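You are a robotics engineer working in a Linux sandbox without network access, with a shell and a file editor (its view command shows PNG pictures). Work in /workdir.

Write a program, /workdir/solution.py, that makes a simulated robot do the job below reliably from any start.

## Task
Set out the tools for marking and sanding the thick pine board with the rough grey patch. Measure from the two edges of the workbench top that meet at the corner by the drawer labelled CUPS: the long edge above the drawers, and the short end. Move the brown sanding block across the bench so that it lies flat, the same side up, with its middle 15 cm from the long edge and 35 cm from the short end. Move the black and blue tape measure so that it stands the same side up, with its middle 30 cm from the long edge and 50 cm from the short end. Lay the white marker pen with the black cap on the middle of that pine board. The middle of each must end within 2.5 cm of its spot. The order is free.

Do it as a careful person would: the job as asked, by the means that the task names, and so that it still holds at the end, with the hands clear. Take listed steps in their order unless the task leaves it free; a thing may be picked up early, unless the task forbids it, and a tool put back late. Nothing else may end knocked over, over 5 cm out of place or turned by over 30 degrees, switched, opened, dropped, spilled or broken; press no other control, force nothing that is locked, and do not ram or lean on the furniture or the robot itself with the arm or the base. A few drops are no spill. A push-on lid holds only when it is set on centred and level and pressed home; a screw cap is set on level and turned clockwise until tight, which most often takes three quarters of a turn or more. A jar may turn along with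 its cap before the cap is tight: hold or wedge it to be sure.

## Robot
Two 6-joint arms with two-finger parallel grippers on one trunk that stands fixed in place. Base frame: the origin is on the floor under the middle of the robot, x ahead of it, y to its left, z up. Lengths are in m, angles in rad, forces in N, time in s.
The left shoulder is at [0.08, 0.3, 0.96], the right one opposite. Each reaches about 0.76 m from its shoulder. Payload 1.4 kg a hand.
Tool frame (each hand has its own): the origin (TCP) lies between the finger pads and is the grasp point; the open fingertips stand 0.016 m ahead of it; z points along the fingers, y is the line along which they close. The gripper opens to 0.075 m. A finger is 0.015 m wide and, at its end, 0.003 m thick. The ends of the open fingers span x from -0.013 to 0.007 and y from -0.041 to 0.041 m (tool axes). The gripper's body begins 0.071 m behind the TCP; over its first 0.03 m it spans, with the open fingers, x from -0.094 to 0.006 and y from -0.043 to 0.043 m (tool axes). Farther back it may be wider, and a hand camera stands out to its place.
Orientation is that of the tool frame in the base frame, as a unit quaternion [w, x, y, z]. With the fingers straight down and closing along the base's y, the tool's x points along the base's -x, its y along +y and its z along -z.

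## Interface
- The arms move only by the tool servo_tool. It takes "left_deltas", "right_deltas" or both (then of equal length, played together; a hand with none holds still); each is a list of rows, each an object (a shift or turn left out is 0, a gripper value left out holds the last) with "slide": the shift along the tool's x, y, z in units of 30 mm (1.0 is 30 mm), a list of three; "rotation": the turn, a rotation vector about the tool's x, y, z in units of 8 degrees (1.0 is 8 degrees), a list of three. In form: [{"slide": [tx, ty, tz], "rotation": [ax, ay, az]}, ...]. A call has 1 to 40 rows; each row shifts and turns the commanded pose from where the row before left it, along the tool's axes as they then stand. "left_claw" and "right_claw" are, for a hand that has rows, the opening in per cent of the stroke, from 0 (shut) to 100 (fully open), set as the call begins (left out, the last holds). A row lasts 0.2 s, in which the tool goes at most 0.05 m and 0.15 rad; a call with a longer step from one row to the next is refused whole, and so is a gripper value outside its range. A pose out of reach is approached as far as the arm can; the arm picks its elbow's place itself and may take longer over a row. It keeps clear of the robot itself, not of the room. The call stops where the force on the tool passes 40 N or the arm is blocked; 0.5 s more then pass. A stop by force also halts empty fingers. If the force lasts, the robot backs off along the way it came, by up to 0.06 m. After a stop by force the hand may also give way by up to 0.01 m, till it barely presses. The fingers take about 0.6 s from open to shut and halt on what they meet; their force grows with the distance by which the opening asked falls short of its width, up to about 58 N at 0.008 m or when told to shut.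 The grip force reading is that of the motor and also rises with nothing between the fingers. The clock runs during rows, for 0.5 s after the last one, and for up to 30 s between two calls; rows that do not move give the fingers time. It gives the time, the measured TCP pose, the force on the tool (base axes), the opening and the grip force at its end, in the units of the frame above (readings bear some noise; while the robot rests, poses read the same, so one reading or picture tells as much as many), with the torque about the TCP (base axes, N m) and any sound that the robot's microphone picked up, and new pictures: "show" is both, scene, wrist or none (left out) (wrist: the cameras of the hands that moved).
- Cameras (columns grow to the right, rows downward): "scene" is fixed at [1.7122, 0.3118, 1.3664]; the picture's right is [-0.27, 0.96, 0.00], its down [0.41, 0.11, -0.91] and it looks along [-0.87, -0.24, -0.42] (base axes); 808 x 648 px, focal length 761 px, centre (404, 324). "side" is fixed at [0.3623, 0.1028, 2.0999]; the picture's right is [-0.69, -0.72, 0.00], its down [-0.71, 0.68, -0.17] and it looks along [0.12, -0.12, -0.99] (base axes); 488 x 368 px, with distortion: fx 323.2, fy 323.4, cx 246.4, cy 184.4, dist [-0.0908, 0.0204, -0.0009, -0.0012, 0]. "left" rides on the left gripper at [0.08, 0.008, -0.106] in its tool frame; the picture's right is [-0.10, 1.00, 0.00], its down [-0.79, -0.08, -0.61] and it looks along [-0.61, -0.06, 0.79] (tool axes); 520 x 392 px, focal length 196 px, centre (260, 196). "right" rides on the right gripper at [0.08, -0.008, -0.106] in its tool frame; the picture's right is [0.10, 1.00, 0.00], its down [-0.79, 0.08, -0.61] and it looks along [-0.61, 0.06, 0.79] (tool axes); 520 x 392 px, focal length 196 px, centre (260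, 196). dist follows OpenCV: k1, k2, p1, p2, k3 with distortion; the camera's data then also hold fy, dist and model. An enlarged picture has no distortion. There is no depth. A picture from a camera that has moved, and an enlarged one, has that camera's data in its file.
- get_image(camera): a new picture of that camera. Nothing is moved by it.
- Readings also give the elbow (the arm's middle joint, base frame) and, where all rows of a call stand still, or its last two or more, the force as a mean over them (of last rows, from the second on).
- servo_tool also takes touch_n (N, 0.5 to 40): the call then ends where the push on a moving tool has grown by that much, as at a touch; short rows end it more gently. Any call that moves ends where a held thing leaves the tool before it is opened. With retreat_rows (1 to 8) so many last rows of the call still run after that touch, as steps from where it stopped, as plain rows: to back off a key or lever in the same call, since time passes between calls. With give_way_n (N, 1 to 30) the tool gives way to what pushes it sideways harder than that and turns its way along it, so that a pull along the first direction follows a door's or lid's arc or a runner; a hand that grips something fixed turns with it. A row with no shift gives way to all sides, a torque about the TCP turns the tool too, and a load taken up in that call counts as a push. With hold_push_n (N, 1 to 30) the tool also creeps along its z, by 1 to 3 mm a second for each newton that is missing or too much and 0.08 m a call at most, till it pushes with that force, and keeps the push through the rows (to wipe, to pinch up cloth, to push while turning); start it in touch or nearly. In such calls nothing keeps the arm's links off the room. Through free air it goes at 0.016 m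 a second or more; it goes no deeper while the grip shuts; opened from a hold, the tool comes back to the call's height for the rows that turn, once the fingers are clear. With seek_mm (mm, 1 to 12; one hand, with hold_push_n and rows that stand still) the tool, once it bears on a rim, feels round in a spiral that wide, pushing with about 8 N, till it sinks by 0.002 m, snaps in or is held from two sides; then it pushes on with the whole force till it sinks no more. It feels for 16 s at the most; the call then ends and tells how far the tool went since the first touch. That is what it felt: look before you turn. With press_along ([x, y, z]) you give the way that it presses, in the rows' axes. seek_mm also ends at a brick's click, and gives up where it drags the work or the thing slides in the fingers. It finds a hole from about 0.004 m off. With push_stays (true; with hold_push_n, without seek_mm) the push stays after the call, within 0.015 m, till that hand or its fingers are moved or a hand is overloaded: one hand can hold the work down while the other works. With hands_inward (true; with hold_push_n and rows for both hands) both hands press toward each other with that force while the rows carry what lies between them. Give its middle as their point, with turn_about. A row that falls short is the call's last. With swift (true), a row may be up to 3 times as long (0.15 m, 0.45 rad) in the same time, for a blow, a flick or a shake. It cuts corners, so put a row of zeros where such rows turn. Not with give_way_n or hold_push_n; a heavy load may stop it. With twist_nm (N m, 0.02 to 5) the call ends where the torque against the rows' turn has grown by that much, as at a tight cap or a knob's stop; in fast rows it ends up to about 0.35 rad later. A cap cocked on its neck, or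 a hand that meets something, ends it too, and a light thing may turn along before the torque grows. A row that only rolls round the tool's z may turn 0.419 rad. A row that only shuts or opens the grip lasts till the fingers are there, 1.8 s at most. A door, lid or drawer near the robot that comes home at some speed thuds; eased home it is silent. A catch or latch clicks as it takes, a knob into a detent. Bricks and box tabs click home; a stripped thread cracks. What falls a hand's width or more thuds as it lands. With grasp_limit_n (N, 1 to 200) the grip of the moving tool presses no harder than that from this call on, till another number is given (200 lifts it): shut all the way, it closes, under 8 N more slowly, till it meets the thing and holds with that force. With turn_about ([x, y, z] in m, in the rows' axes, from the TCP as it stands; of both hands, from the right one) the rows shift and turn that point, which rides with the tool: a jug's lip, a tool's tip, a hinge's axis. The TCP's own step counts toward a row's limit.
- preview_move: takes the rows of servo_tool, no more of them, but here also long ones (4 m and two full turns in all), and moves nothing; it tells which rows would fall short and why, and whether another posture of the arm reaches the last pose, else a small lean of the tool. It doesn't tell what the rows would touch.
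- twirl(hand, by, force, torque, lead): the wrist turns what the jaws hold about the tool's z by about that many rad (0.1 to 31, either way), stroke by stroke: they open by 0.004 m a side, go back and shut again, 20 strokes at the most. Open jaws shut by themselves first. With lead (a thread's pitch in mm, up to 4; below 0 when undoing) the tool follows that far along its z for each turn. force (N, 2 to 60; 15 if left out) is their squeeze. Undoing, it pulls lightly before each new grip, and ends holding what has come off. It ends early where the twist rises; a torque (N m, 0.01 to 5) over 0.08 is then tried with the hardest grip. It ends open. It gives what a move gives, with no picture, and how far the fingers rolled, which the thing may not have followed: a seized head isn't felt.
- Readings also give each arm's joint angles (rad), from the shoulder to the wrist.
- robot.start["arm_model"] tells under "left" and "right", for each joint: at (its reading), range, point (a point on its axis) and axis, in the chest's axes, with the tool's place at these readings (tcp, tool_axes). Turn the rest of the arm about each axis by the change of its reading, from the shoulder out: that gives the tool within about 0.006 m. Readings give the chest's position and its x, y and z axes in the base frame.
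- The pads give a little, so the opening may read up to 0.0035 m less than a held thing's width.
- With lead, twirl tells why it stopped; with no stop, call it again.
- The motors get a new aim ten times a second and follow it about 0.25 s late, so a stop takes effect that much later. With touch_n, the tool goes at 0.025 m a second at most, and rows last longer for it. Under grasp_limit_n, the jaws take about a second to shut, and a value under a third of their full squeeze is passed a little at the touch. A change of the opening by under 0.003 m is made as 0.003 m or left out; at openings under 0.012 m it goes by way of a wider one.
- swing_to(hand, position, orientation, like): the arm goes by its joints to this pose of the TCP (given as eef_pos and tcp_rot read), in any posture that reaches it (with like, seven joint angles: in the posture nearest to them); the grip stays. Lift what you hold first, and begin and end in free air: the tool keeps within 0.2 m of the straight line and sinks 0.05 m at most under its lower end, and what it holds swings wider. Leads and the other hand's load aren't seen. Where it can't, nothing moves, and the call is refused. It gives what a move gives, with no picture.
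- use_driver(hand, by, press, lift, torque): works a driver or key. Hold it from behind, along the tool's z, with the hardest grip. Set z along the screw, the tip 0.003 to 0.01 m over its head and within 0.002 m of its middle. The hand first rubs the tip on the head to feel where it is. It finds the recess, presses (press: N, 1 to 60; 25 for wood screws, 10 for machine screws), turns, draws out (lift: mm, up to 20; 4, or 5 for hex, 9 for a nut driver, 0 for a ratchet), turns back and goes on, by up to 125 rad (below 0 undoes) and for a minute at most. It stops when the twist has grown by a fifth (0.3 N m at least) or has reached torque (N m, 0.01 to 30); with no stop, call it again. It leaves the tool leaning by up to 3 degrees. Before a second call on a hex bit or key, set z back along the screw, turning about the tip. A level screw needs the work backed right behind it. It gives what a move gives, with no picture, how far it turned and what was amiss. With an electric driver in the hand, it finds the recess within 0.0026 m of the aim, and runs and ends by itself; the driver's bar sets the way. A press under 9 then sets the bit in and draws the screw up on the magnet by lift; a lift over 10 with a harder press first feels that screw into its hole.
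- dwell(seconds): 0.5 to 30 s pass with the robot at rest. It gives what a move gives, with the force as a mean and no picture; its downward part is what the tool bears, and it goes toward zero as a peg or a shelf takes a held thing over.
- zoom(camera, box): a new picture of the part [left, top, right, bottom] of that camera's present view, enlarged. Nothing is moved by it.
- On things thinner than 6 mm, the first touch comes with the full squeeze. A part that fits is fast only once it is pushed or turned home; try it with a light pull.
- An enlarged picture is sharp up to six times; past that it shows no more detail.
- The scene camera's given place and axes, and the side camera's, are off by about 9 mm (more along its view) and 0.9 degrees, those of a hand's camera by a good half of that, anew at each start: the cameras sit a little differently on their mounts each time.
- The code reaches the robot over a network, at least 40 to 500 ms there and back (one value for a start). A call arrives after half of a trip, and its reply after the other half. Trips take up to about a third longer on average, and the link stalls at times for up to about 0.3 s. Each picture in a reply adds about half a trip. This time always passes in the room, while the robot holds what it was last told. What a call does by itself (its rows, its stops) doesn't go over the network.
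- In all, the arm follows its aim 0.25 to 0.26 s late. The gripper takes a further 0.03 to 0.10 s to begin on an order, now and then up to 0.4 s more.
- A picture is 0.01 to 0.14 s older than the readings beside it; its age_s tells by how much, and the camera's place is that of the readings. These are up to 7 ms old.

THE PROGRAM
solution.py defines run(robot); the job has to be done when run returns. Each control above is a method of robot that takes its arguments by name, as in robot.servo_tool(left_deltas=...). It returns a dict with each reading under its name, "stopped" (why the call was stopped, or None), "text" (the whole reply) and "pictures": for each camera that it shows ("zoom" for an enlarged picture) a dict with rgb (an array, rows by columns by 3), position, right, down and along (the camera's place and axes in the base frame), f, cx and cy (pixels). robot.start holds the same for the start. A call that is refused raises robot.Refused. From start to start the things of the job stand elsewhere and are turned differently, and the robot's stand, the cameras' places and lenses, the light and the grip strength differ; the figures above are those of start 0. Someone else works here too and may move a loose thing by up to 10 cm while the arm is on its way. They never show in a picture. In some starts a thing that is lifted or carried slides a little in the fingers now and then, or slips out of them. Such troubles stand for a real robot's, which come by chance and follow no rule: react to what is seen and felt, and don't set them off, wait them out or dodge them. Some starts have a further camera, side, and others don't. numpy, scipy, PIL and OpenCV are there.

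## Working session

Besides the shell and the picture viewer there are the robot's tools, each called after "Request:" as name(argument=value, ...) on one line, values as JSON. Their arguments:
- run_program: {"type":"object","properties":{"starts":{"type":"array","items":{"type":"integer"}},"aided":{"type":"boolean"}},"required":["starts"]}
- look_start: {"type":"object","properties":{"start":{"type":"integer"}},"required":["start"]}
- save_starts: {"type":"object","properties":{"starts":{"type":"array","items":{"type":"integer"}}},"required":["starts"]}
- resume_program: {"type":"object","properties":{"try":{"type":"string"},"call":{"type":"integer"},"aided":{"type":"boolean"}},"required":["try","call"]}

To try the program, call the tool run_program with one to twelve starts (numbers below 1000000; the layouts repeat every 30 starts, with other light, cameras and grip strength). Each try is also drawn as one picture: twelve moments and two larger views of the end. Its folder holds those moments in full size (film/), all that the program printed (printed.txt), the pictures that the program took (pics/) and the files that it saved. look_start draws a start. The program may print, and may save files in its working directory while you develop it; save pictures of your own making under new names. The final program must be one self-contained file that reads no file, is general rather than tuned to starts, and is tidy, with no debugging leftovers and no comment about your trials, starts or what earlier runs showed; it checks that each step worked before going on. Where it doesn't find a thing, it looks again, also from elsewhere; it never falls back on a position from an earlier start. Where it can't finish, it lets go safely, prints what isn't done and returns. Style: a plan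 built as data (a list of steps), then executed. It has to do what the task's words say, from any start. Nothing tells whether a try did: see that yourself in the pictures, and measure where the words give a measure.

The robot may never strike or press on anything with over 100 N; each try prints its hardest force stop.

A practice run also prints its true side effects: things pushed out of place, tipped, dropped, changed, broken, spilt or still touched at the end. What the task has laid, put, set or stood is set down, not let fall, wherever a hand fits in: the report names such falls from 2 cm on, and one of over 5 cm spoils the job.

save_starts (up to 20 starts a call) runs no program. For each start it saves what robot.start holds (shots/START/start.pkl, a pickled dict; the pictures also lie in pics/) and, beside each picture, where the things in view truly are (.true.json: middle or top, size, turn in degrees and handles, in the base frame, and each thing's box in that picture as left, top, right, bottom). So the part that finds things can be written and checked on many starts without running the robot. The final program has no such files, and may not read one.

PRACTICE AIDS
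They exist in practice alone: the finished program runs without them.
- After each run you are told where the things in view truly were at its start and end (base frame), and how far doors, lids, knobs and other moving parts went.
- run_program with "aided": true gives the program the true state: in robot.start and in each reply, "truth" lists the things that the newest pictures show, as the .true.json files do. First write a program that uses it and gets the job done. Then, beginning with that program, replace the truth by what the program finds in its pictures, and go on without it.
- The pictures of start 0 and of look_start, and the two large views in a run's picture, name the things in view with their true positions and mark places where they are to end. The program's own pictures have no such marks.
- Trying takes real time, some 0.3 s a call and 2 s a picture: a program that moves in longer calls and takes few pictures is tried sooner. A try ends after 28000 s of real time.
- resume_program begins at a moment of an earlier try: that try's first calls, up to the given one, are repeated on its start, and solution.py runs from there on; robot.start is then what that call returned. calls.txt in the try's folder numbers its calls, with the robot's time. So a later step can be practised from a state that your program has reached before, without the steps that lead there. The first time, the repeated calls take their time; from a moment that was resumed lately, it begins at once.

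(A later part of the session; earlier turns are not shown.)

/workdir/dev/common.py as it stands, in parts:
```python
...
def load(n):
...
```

View /workdir/view/scene0.png

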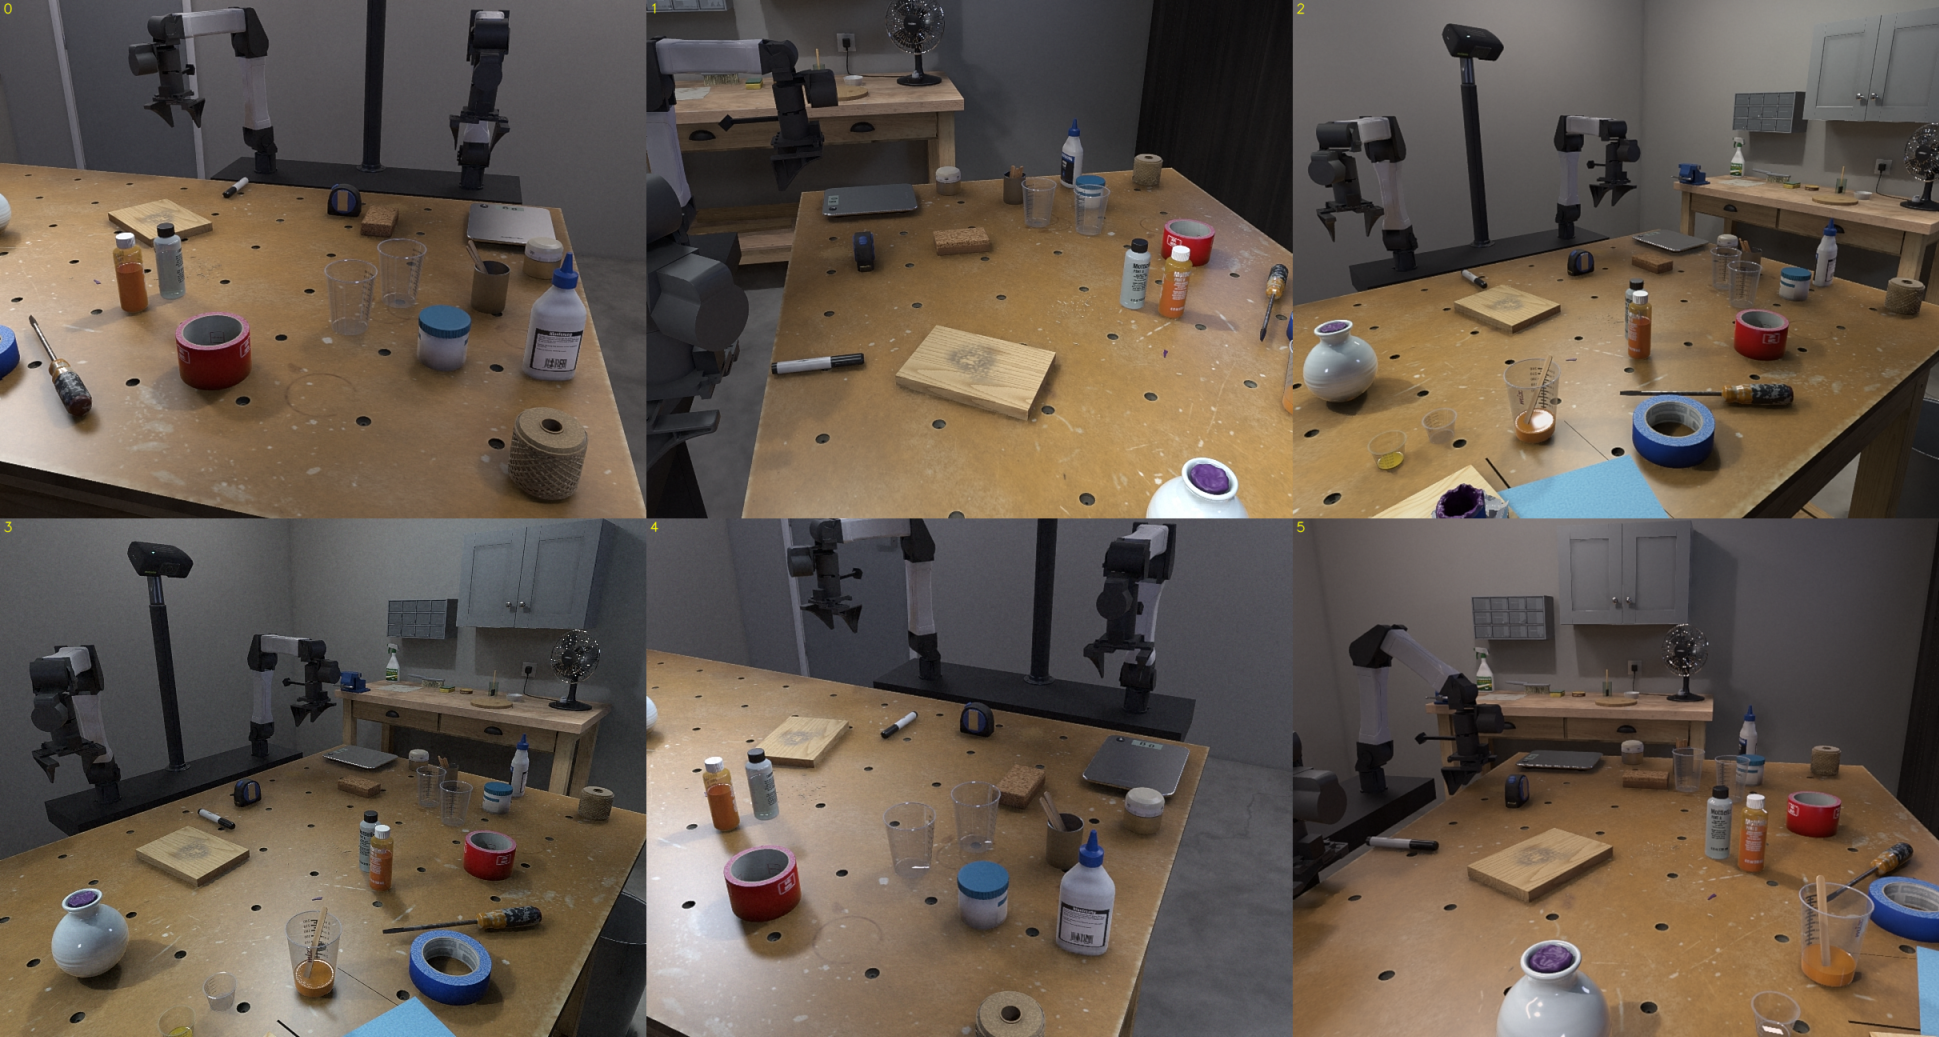

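View /workdir/view/scene6.png

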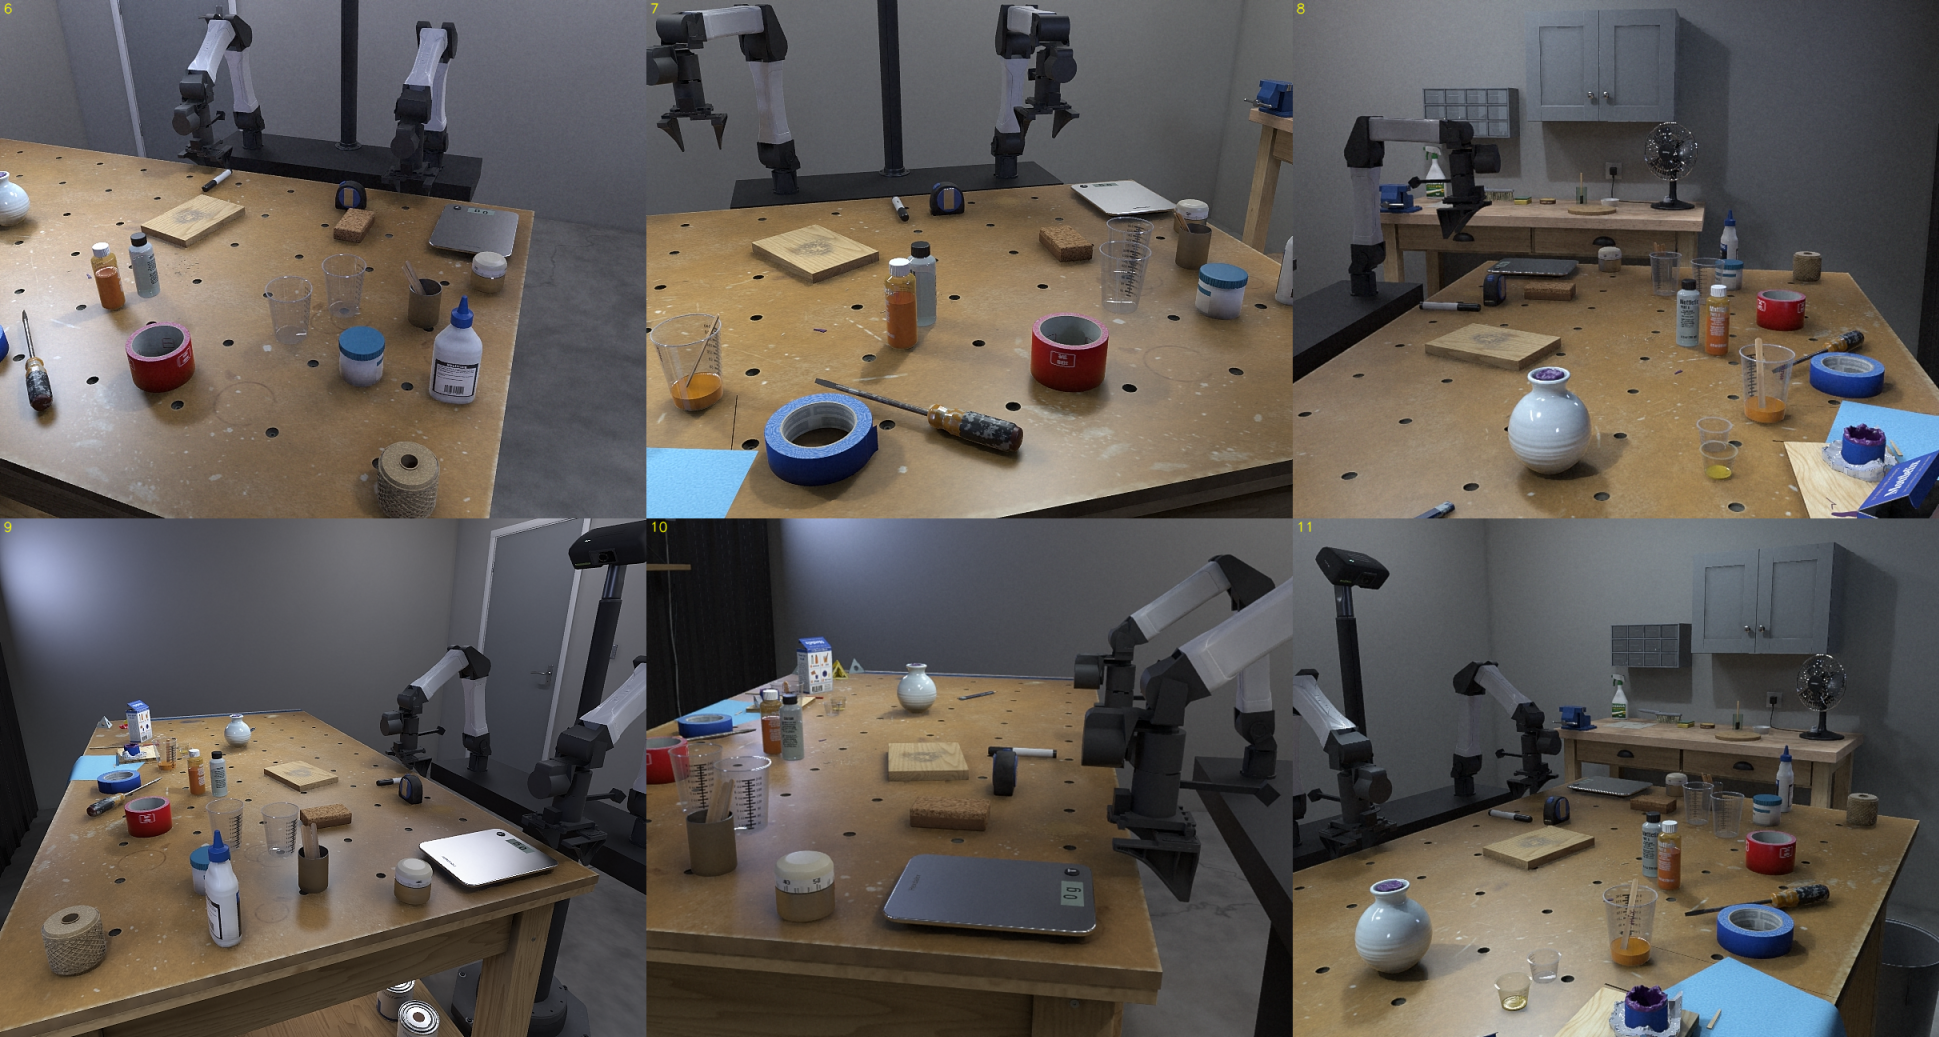

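View /workdir/view/side0.png

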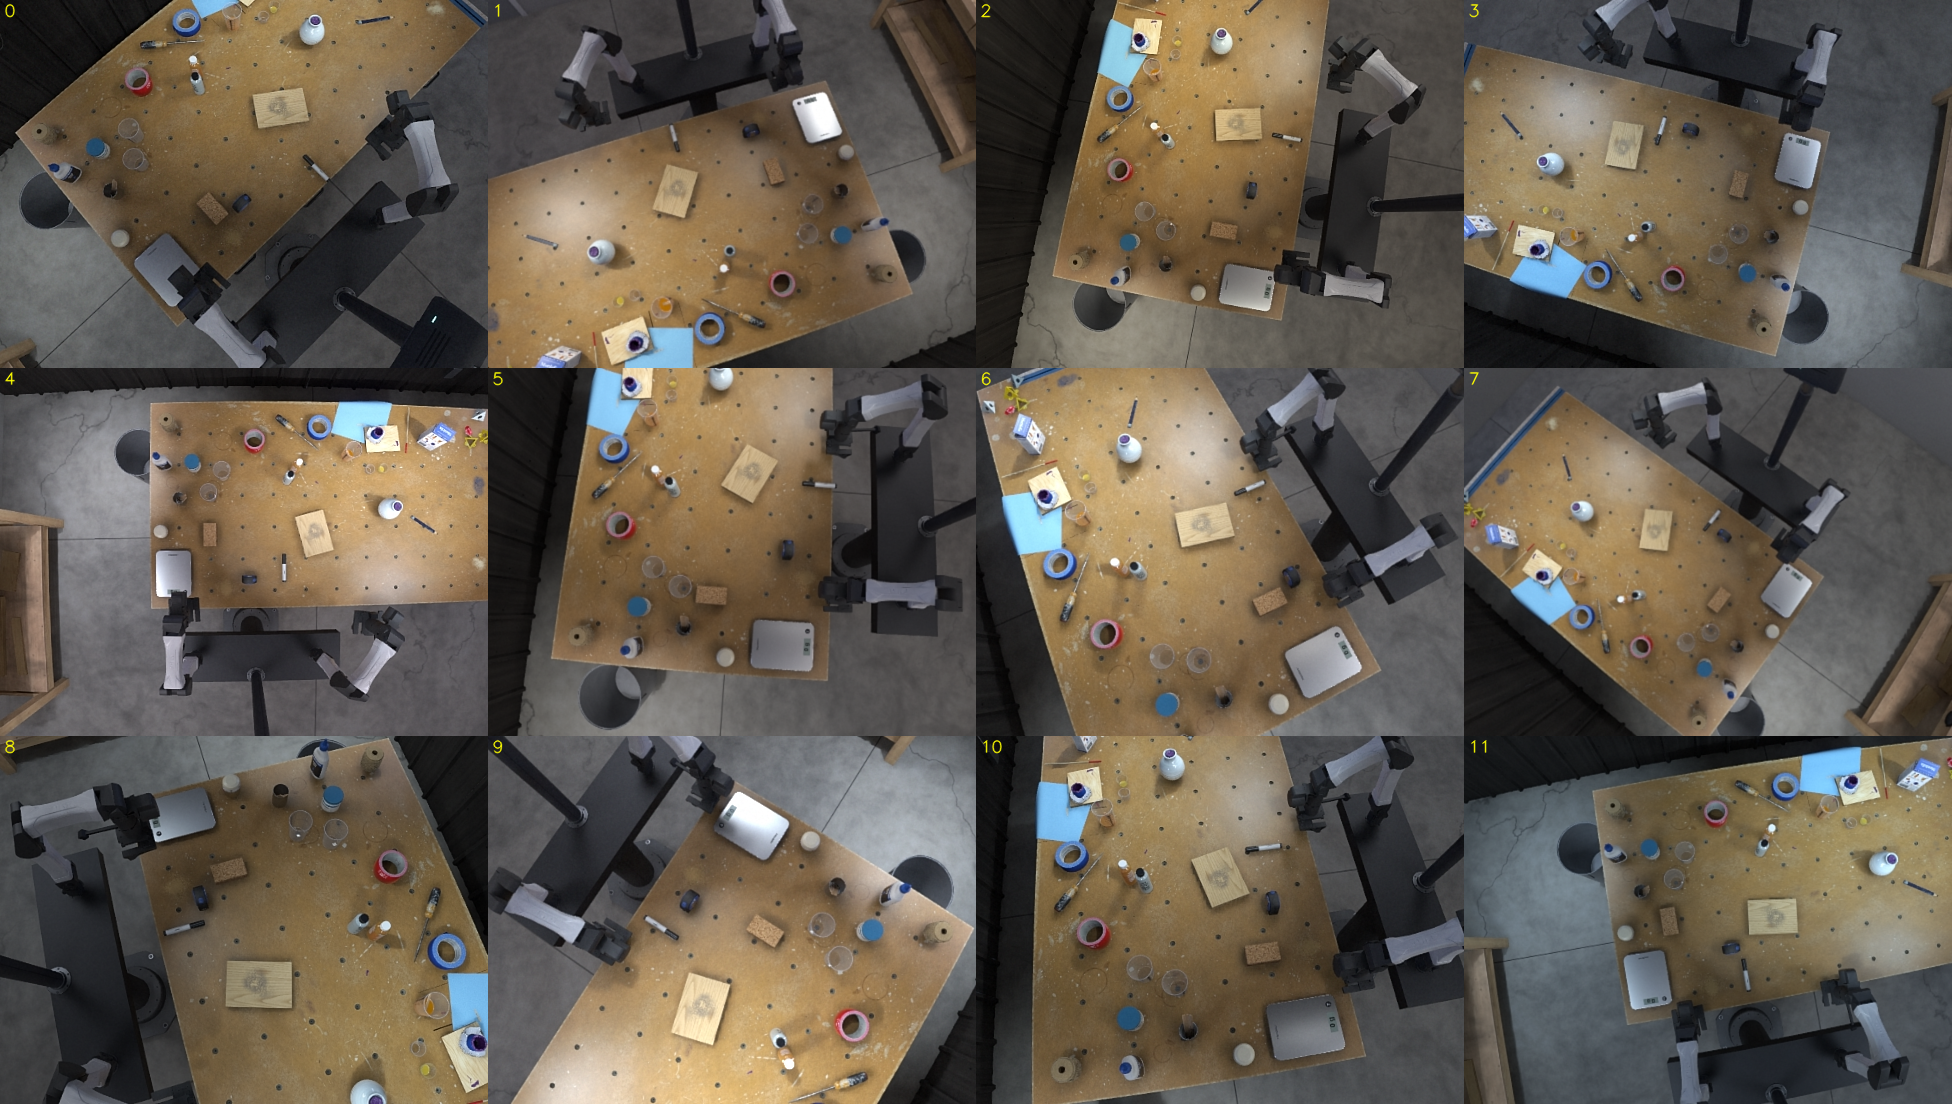

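```bash
cd /workdir/dev; cat > kin.py <<'E'
import numpy as np
from scipy.spatial.transform import Rotation as Rot
def rot(axis,a):
    axis=np.asarray(axis,float); return Rot.from_rotvec(axis/np.linalg.norm(axis)*a).as_matrix()
def zero_model(m):
    pts=np.array(m['point'],float); ax=np.array(m['axis'],float); at=np.array(m['at']); tcp=np.array(m['tcp'],float); R=np.array(m['tool_axes'],float).T
    q0=np.array([0,0,0,np.pi/2,np.pi/2,np.pi/2,0])
    for i in range(7):
        if i==2: continue
        Q=rot(ax[i],q0[i]-at[i]); p=pts[i].copy()
        pts[i+1:]=(pts[i+1:]-p)@Q.T+p; ax[i+1:]=ax[i+1:]@Q.T; tcp=Q@(tcp-p)+p; R=Q@R
    return pts,ax,tcp,R
if __name__=='__main__':
    from common import *
    np.set_printoptions(precision=4,suppress=True,linewidth=150)
    for n in (0,5,17):
        s,T=load(n)
        for h in ('left','right'):
            p,a,t,R=zero_model(s['arm_model'][h]); print(n,h,s['arm_model'][h]['range'][0]);print(np.hstack([p,a]));print(t,R.ravel())
E
python3 kin.py
cat > ../solution.py <<'E'
import numpy as np, pickle, time
from scipy.spatial.transform import Rotation as Rot
def pose(r,h):
    q=r[h+'_tcp_rot']; return np.array(r[h+'_eef_pos']),Rot.from_quat([q[1],q[2],q[3],q[0]]).as_matrix()
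def rows(p,R,p1,R1):
    w=Rot.from_matrix(R.T@R1).as_rotvec(); n=int(max(1,np.ceil(np.linalg.norm(p1-p)/0.03),np.ceil(np.linalg.norm(w)/0.12)))
    out=[]
    for k in range(n):
        out.append({'slide':(R.T@(p1-p)/n/0.03).tolist(),'rotation':(w/n/np.radians(8)).tolist()})
        R=R@Rot.from_rotvec(w/n).as_matrix()
    return out
def tool(yaw,tilt):
    return Rot.from_euler('ZY',[yaw,-tilt],degrees=True).as_matrix()@np.diag([-1.,1,-1])
def run(robot):
    log=[]
    def rec(tag,r):
        log.append((tag,r)); print(tag,'|',r['text'].replace('\n','; ')[:900]); 
        for k,p in r.get('pictures',{}).items(): print('   pic',k,p['rgb'].shape,{a:b for a,b in p.items() if a!='rgb'})
        return r
    r=robot.start; print(r.keys())
    rec('zs',robot.zoom(camera='side',box=[0,0,488,368]))
    rec('zs',robot.zoom(camera='side',box=[150,100,350,300]))
    rec('zs',robot.zoom(camera='scene',box=[150,0,350,220]))
    rec('zs',robot.zoom(camera='left',box=[0,0,520,392]))
    p,R=pose(r,'left')
    for p1,R1 in [((0.40,0.2,1.15),tool(-15,0)),((0.40,0.2,1.15),tool(-15,0)),((0.45,0.2,1.15),tool(-15,20)),((0.6,0.2,1.05),tool(-10,45))]:
        p1=np.array(p1)
        rr=rows(p,R,p1,R1)
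        print('preview',robot.preview_move(left_deltas=rr)['text'])
        r=rec('move',robot.servo_tool(left_deltas=rr,show='wrist'))
        pm,Rm=pose(r,'left'); print('  err',pm-p1,np.degrees(Rot.from_matrix(Rm@R1.T).as_rotvec()))
        p,R=p1,R1
    for k in range(3):
        r=robot.servo_tool(left_deltas=[{'slide':[0,0,0]}]); pm,Rm=pose(r,'left'); print('  hold err',r['time'],pm-p1,np.degrees(Rot.from_matrix(Rm@R1.T).as_rotvec()))
    rec('img',robot.get_image(camera='scene'))
    rec('img',robot.get_image(camera='side'))
    pickle.dump(log,open('log.pkl','wb'))
E
```

```text
0 left [-2.58309, 3.01942]
[[ 0.06    0.3    -0.0409  0.      0.     -1.    ]
 [ 0.08    0.3     0.     -0.      1.      0.    ]
 [ 0.08    0.3     0.      0.      0.      0.    ]
 [ 0.08    0.3     0.264  -0.      1.     -0.    ]
 [ 0.325   0.3     0.3241 -0.      1.     -0.    ]
 [ 0.3645  0.3     0.25    1.      0.      0.0002]
 [ 0.325   0.3     0.2148 -0.0001 -0.      1.    ]]
[0.281  0.3001 0.0837] [-1.     -0.      0.0001 -0.      1.      0.     -0.0002  0.     -1.    ]
0 right [-2.58309, 3.01942]
[[ 0.06   -0.3    -0.0409  0.      0.      1.    ]
 [ 0.08   -0.3     0.     -0.0001  1.      0.    ]
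 [ 0.08   -0.3     0.      0.      0.      0.    ]
 [ 0.08   -0.3     0.264  -0.0001  1.      0.    ]
 [ 0.325  -0.3     0.324  -0.0001  1.      0.    ]
 [ 0.3645 -0.3     0.25   -1.     -0.0001  0.    ]
 [ 0.3251 -0.3     0.2147  0.     -0.0001 -1.    ]]
[ 0.2811 -0.3     0.0837] [-1.     -0.0001  0.     -0.0001  1.     -0.0001 -0.     -0.0001 -1.    ]
5 left [-2.58309, 3.01942]
[[ 0.06    0.3    -0.0409  0.      0.     -1.    ]
 [ 0.08    0.3     0.     -0.      1.      0.    ]
 [ 0.08    0.3     0.      0.      0.      0.    ]
 [ 0.08    0.3     0.264  -0.      1.      0.    ]
 [ 0.325   0.3     0.324  -0.      1.     -0.    ]
 [ 0.3645  0.3     0.2501  1.      0.      0.0001]
 [ 0.325   0.3001  0.2147 -0.     -0.0001  1.    ]]
[0.281  0.3    0.0838] [-1.     -0.      0.      0.      1.      0.0001 -0.0001  0.0001 -1.    ]
5 right [-2.58309, 3.01942]
[[ 0.06   -0.3    -0.0409  0.      0.      1.    ]
 [ 0.08   -0.2999  0.      0.      1.      0.    ]
 [ 0.08   -0.2999  0.      0.      0.      0.    ]
 [ 0.08   -0.2999  0.264   0.      1.     -0.    ]
 [ 0.325  -0.2999  0.324   0.      1.     -0.    ]
 [ 0.3645 -0.3     0.25   -1.      0.      0.0001]
 [ 0.3249 -0.3     0.2147 -0.0001 -0.0001 -1.    ]]
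[ 0.2809 -0.3     0.0837] [-1.     -0.0001 -0.0001 -0.0001  1.     -0.0001  0.     -0.0001 -1.    ]
17 left [-2.58309, 3.01942]
[[ 0.06    0.3    -0.0409  0.      0.     -1.    ]
 [ 0.08    0.3     0.     -0.0001  1.      0.    ]
 [ 0.08    0.3     0.      0.      0.      0.    ]
 [ 0.0799  0.3     0.264  -0.0001  1.     -0.    ]
 [ 0.325   0.3     0.324  -0.0001  1.     -0.    ]
 [ 0.3645  0.3     0.2501  1.      0.0001  0.    ]
 [ 0.3249  0.3     0.2147 -0.      0.      1.    ]]
[0.281  0.3    0.0837] [-1.     -0.0002  0.     -0.0001  1.     -0.      0.     -0.     -1.    ]
17 right [-2.58309, 3.01942]
[[ 0.06   -0.3    -0.0409  0.      0.      1.    ]
 [ 0.08   -0.3     0.      0.0001  1.      0.    ]
 [ 0.08   -0.3     0.      0.      0.      0.    ]
 [ 0.08   -0.3     0.264   0.0001  1.      0.    ]
 [ 0.325  -0.3     0.324   0.0001  1.      0.    ]
 [ 0.3645 -0.3     0.25   -1.      0.0001 -0.    ]
 [ 0.325  -0.3     0.2147  0.0001  0.     -1.    ]]
[ 0.281  -0.3     0.0838] [-1.      0.0002  0.0001  0.0002  1.      0.     -0.      0.     -1.    ]
```

Request:
run_program(starts=[1], aided=true)

```text
start 1: the program ran to its end; ended at 13 s after 17 calls; force stops 0; side effects: none; picture: runs/003_start1/film.png
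truly, at the start (base frame, m): marker pen middle [0.385, -0.197, 0.909], turned 0.0 degrees; pine board middle [0.618, -0.251, 0.909], turned -32.0 degrees; tape measure middle [0.462, 0.133, 0.933], turned -90.0 degrees; workbench top [0.9, -0.47, 0.9], turned -90.0 degrees; sanding block middle [0.661, 0.17, 0.915], turned 0.0 degrees; workbench end top [0.8, 0.35, 0.9], turned -90.0 degrees; kitchen scale tare button middle [0.394, 0.385, 0.919], slid to -0.0 (shut 0.0, open 0.002); kitchen scale middle [0.48, 0.44, 0.909], turned -90.0 degrees; cups drawer middle [0.514, 0.234, 0.746], slid to 0.0 (shut 0.0, open 0.33); tools drawer middle [0.514, -0.556, 0.746], slid to 0.0 (shut 0.0, open 0.33); dial middle [0.68, 0.49, 0.948], turned to 0.0 degrees (shut 0.0, open 355.0); kitchen timer middle [0.68, 0.49, 0.917], turned -75.0 degrees
truly, at the end (base frame, m): marker pen middle [0.385, -0.197, 0.909], turned 0.0 degrees; pine board middle [0.618, -0.251, 0.909], turned -32.0 degrees; tape measure middle [0.462, 0.133, 0.933], turned -90.0 degrees; workbench top [0.9, -0.47, 0.9], turned -90.0 degrees; sanding block middle [0.661, 0.17, 0.915], turned 0.0 degrees; workbench end top [0.8, 0.35, 0.9], turned -90.0 degrees; kitchen scale middle [0.48, 0.44, 0.909], turned -90.0 degrees; kitchen scale tare button middle [0.394, 0.385, 0.919], slid to -0.0 (shut 0.0, open 0.002); dial middle [0.68, 0.49, 0.948], turned to 0.0 degrees (shut 0.0, open 355.0); cups drawer middle [0.514, 0.234, 0.746], slid to 0.0 (shut 0.0, open 0.33); kitchen timer middle [0.68, 0.49, 0.917], turned -75.0 degrees; stirring stick middle [0.818, 0.389, 0.955], turned -95.0 degrees; stirring stick middle [0.828, 0.39, 0.951], turned -95.0 degrees; stick tin middle [0.83, 0.4, 0.934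], turned -90.0 degrees; stirring stick middle [0.838, 0.388, 0.954], turned -94.0 degrees; mixing cup middle [0.85, 0.26, 0.947], turned -90.0 degrees
truly, parts that move: kitchen scale tare button slides from 0 (shut) to 2 (open) mm: -0 at the start, -0 to -0 on the way, -0 at the end; cups drawer slides from 0 (shut) to 330 (open) mm: 0 at the start, 0 to 0 on the way, 0 at the end; tools drawer slides from 0 (shut) to 330 (open) mm: 0 at the start, 0 to 0 on the way, 0 at the end; dial turns from 0 (shut) to 355 (open) degrees: 0 at the start, 0 to 0 on the way, 0 at the end
 [2.094, -2.269]; chest position: [-0.0, 0.0001, 0.9598]; chest axes: [[1.0, 0.0, 0.0], [0.0, 1.0, 0.0], [0.0, 0.0, 1.0]]
   pic left (392, 520, 3) {'position': array([0.2445, 0.3218, 1.1052]), 'right': array([0.0968, 0.9945, 0.0419]), 'down': array([ 0.5325, -0.0873,  0.8418]), 'along': array([ 0.8409, -0.0592, -0.538 ]), 'f': 196.0, 'cx': 260.0, 'cy': 196.0, 'age_s': 0.036}
  err [-0.0954  0.1136 -0.1176] [ 0.64522492  0.1070625  14.76075854]
preview every row is in reach
move | time: 8.6; left_eef_pos: [0.5014, 0.349, 0.9392]; left_tcp_rot: [0.387, -0.03, 0.921, 0.02]; left_wrist_force: [-1.4, -1.0, 2.0]; left_wrist_torque: [0.05, 0.13, 0.04]; left_opening: 0.075; left_grip_force: 0.0; left_joint angles: [-0.115, 0.169, 0.0, 1.97, 0.206, 1.55, -0.04]; left_elbow: [0.1238, 0.3068, 1.2201]; right_eef_pos: [0.2374, -0.4616, 1.0342]; right_tcp_rot: [0.003, 0.003, 1.0, 0.0]; right_wrist_force: [1.0, -0.3, -0.2]; right_wrist_torque: [-0.02, 0.03, 0.04]; right_opening: 0.075; right_grip_force: 0.2; right_joint angles: [-0.632, 0.024, 0.0, 1.585, 1.529, 1.569, -0.627]; right_elbow: [0.0811, -0.3158, 1.224]; left joints allow a turn about the tool's z of: [2.094, -2.094]; chest position: [-0.0, 0.0001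, 0.9598]; chest axes: [[1.0, 0.0, 0.0], [0.0, 1.0, 0.0], [0.0, 0.0, 1.0]]
   pic left (392, 520, 3) {'position': array([0.3698, 0.348 , 0.9566]), 'right': array([-0.0027,  0.9965,  0.0837]), 'down': array([ 0.1195, -0.0828,  0.9894]), 'along': array([ 0.9928,  0.0127, -0.1188]), 'f': 196.0, 'cx': 260.0, 'cy': 196.0, 'age_s': 0.034}
  err [-0.0986  0.149  -0.1108] [ 0.7500681  -0.65279494 14.05515546]
  hold err 9.7 [-0.0987  0.1491 -0.1109] [ 0.7500681  -0.65279494 14.05515546]
  hold err 10.7 [-0.0987  0.1491 -0.1109] [ 0.76274429 -0.50294491 14.05301628]
  hold err 11.7 [-0.0987  0.1491 -0.111 ] [ 0.76274429 -0.50294491 14.05301628]
img | taken
   pic scene (648, 808, 3) {'position': array([ 0.4797, -0.9724,  1.4838]), 'right': array([ 0.985 , -0.1724,  0.    ]), 'down': array([-0.0795, -0.454 , -0.8874]), 'along': array([ 0.153 ,  0.8742, -0.4609]), 'f': 771.7, 'cx': 404.0, 'cy': 324.0, 'age_s': 0.069}
img | taken
   pic side (368, 488, 3) {'position': array([ 0.9386, -0.0987,  2.145 ]), 'right': array([0.2912, 0.9567, 0.    ]), 'down': array([ 0.929 , -0.2828, -0.2388]), 'along': array([-0.2284,  0.0695, -0.9711]), 'f': 300.0, 'cx': 246.4, 'cy': 184.4, 'fy': 300.1, 'dist': array([-0.0908,  0.0204, -0.0009, -0.0012,  0.    ]), 'model': 'radial', 'age_s': 0.105}
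```

```bash
cd /workdir; ls -R runs | head -60; cut -c1-520 runs/003_start1/printed.txt | head -28; cat runs/003_start1/calls.txt | cut -c1-200
```

```text
runs:
003_start1

runs/003_start1:
calls.txt
film
film.png
log.pkl
pics
printed.txt
solution.py

runs/003_start1/film:
00_0s.png
01_0s.png
02_6s.png
03_6s.png
04_6s.png
05_12s.png
06_12s.png
07_12s.png
08_12s.png
09_12s.png
10_13s.png
11_13s.png

runs/003_start1/pics:
000_left.json
000_left.png
000_right.json
000_right.png
000_scene.json
000_scene.png
000_side.json
000_side.png
001_zoom.json
001_zoom.png
002_zoom.json
002_zoom.png
003_zoom.json
003_zoom.png
004_zoom.json
004_zoom.png
006_left.json
006_left.png
008_left.json
008_left.png
010_left.json
010_left.png
013_left.json
013_left.png
018_scene.json
018_scene.png
019_side.json
019_side.png
dict_keys(['stopped', 'text', 'time', 'left_eef_pos', 'left_tcp_rot', 'left_wrist_force', 'left_wrist_torque', 'left_opening', 'left_grip_force', 'left_joint angles', 'left_elbow', 'right_eef_pos', 'right_tcp_rot', 'right_wrist_force', 'right_wrist_torque', 'right_opening', 'right_grip_force', 'right_joint angles', 'right_elbow', 'chest position', 'chest axes', 'truth', 'pictures', 'arm_model'])
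zs | 0.92 times; it has an f, cx and cy of its own
   pic zoom (372, 488, 3) {'position': array([ 0.9386, -0.0987,  2.145 ]), 'right': array([0.2912, 0.9567, 0.    ]), 'down': array([ 0.929 , -0.2828, -0.2388]), 'along': array([-0.2284,  0.0695, -0.9711]), 'f': 275.5, 'cx': 245.3, 'cy': 185.9, 'age_s': 0.062}
zs | 1.82 times; it has an f, cx and cy of its own
   pic zoom (372, 488, 3) {'position': array([ 0.9386, -0.0987,  2.145 ]), 'right': array([0.2912, 0.9567, 0.    ]), 'down': array([ 0.929 , -0.2828, -0.2388]), 'along': array([-0.2284,  0.0695, -0.9711]), 'f': 546.1, 'cx': 236.7, 'cy': 156.3, 'age_s': 0.063}
zs | 2.95 times; it has an f, cx and cy of its own
   pic zoom (648, 808, 3) {'position': array([ 0.4797, -0.9724,  1.4838]), 'right': array([ 0.985 , -0.1724,  0.    ]), 'down': array([-0.0795, -0.454 , -0.8874]), 'along': array([ 0.153 ,  0.8742, -0.4609]), 'f': 2272.9, 'cx': 857.6, 'cy': 954.3, 'age_s': 0.069}
zs | 1.00 times; it has an f, cx and cy of its own
   pic zoom (392, 520, 3) {'position': array([0.2261, 0.3085, 1.1393]), 'right': array([0.1053, 0.9945, 0.0067]), 'down': array([ 0.7872, -0.0874,  0.6105]), 'along': array([ 0.6077, -0.059 , -0.7919]), 'f': 196.0, 'cx': 260.0, 'cy': 196.0, 'age_s': 0.049}
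preview left hand would fall short: row 1, 2, 3, 4, 5, 6, 7 (row 1: joint 4 at its end (1 is at the shoulder); short by 0.025 m and 0.035 rad; no clear posture reaches the last pose from here; it does with the tool turned by [-0.14, -0.506, 0.0] rad about the base axes)
move | time: 2.9; left_eef_pos: [0.3052, 0.2997, 1.0331]; left_tcp_rot: [-0.001, 0.004, 1.0, 0.004]; left_wrist_force: [-0.8, 0.3, -1.1]; left_wrist_torque: [-0.02, 0.0, -0.06]; left_opening: 0.075; left_grip_force: 0.1; left_joint angles: [0.007, 0.084, 0.0, 1.525, 1.532, 1.578, -0.003]; left_elbow: [0.102, 0.2999, 1.223]; left hand out of reach, approached as far as the arm can: row 1 (row 1: joint 4 at its end (1 is at the shoulder); short by 0.025 m and 0.035 rad); right_eef_pos: [0.2374, -0.4616, 1.0342]; righ
   pic left (392, 520, 3) {'position': array([0.226 , 0.3082, 1.1392]), 'right': array([0.1063, 0.9943, 0.0066]), 'down': array([ 0.787 , -0.0883,  0.6106]), 'along': array([ 0.6078, -0.0597, -0.7919]), 'f': 196.0, 'cx': 260.0, 'cy': 196.0, 'age_s': 0.049}
  err [-0.0948  0.0997 -0.1169] [ 0.47065782  0.05392629 14.54155363]
preview every row is in reach
move | time: 4.3; left_eef_pos: [0.3052, 0.2997, 1.0332]; left_tcp_rot: [-0.001, 0.004, 1.0, 0.004]; left_wrist_force: [-0.8, 0.3, -0.7]; left_mean force: [-1.2, 0.16, -0.74]; left_wrist_torque: [-0.01, 0.02, -0.02]; left_opening: 0.075; left_grip_force: 0.1; left_joint angles: [0.007, 0.084, 0.0, 1.525, 1.532, 1.578, -0.003]; left_elbow: [0.102, 0.2999, 1.223]; right_eef_pos: [0.2374, -0.4616, 1.0342]; right_tcp_rot: [0.003, 0.003, 1.0, 0.0]; right_wrist_force: [0.2, 0.6, -0.6]; right_mean force: [-0.3, -0.09, -0.
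   pic left (392, 520, 3) {'position': array([0.226 , 0.3082, 1.1392]), 'right': array([0.1064, 0.9943, 0.0066]), 'down': array([ 0.787 , -0.0883,  0.6107]), 'along': array([ 0.6078, -0.0597, -0.7918]), 'f': 196.0, 'cx': 260.0, 'cy': 196.0, 'age_s': 0.052}
  err [-0.0948  0.0997 -0.1168] [ 0.47065782  0.05392629 14.54155363]
preview every row is in reach
move | time: 6.1; left_eef_pos: [0.3546, 0.3136, 1.0324]; left_tcp_rot: [0.172, 0.003, 0.985, 0.005]; left_wrist_force: [0.3, -1.6, 0.1]; left_wrist_torque: [0.06, 0.05, 0.04]; left_opening: 0.075; left_grip_force: 0.1; left_joint angles: [-0.044, -0.045, 0.0, 1.658, 1.183, 1.564, -0.049]; left_elbow: [0.0677, 0.3, 1.2239]; right_eef_pos: [0.2374, -0.4616, 1.0342]; right_tcp_rot: [0.003, 0.003, 1.0, 0.0]; right_wrist_force: [-0.6, -0.3, -0.3]; right_wrist_torque: [-0.01, 0.02, -0.01]; right_opening: 0.075; right_gr
   pic left (392, 520, 3) {'position': array([0.2445, 0.3218, 1.1052]), 'right': array([0.0968, 0.9945, 0.0419]), 'down': array([ 0.5325, -0.0873,  0.8418]), 'along': array([ 0.8409, -0.0592, -0.538 ]), 'f': 196.0, 'cx': 260.0, 'cy': 196.0, 'age_s': 0.036}
  err [-0.0954  0.1136 -0.1176] [ 0.64522492  0.1070625  14.76075854]
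preview every row is in reach
move | time: 8.6; left_eef_pos: [0.5014, 0.349, 0.9392]; left_tcp_rot: [0.387, -0.03, 0.921, 0.02]; left_wrist_force: [-1.4, -1.0, 2.0]; left_wrist_torque: [0.05, 0.13, 0.04]; left_opening: 0.075; left_grip_force: 0.0; left_joint angles: [-0.115, 0.169, 0.0, 1.97, 0.206, 1.55, -0.04]; left_elbow: [0.1238, 0.3068, 1.2201]; right_eef_pos: [0.2374, -0.4616, 1.0342]; right_tcp_rot: [0.003, 0.003, 1.0, 0.0]; right_wrist_force: [1.0, -0.3, -0.2]; right_wrist_torque: [-0.02, 0.03, 0.04]; right_opening: 0.075; right_grip_f
   pic left (392, 520, 3) {'position': array([0.3698, 0.348 , 0.9566]), 'right': array([-0.0027,  0.9965,  0.0837]), 'down': array([ 0.1195, -0.0828,  0.9894]), 'along': array([ 0.9928,  0.0127, -0.1188]), 'f': 196.0, 'cx': 260.0, 'cy': 196.0, 'age_s': 0.034}
  err [-0.0986  0.149  -0.1108] [ 0.7500681  -0.65279494 14.05515546]
  hold err 9.7 [-0.0987  0.1491 -0.1109] [ 0.7500681  -0.65279494 14.05515546]
  hold err 10.7 [-0.0987  0.1491 -0.1109] [ 0.76274429 -0.50294491 14.05301628]
  hold err 11.7 [-0.0987  0.1491 -0.111 ] [ 0.76274429 -0.50294491 14.05301628]
1 0.2 s zoom
2 0.6 s zoom
3 1.0 s zoom
4 1.4 s zoom
5 1.9 s preview_move
6 2.9 s servo_tool
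7 3.3 s preview_move
8 4.3 s servo_tool
9 4.7 s preview_move
10 6.1 s servo_tool
11 6.5 s preview_move
12 8.6 s servo_tool
13 9.7 s servo_tool
14 10.7 s servo_tool
15 11.7 s servo_tool
16 11.9 s get_image
17 12.4 s get_image
```

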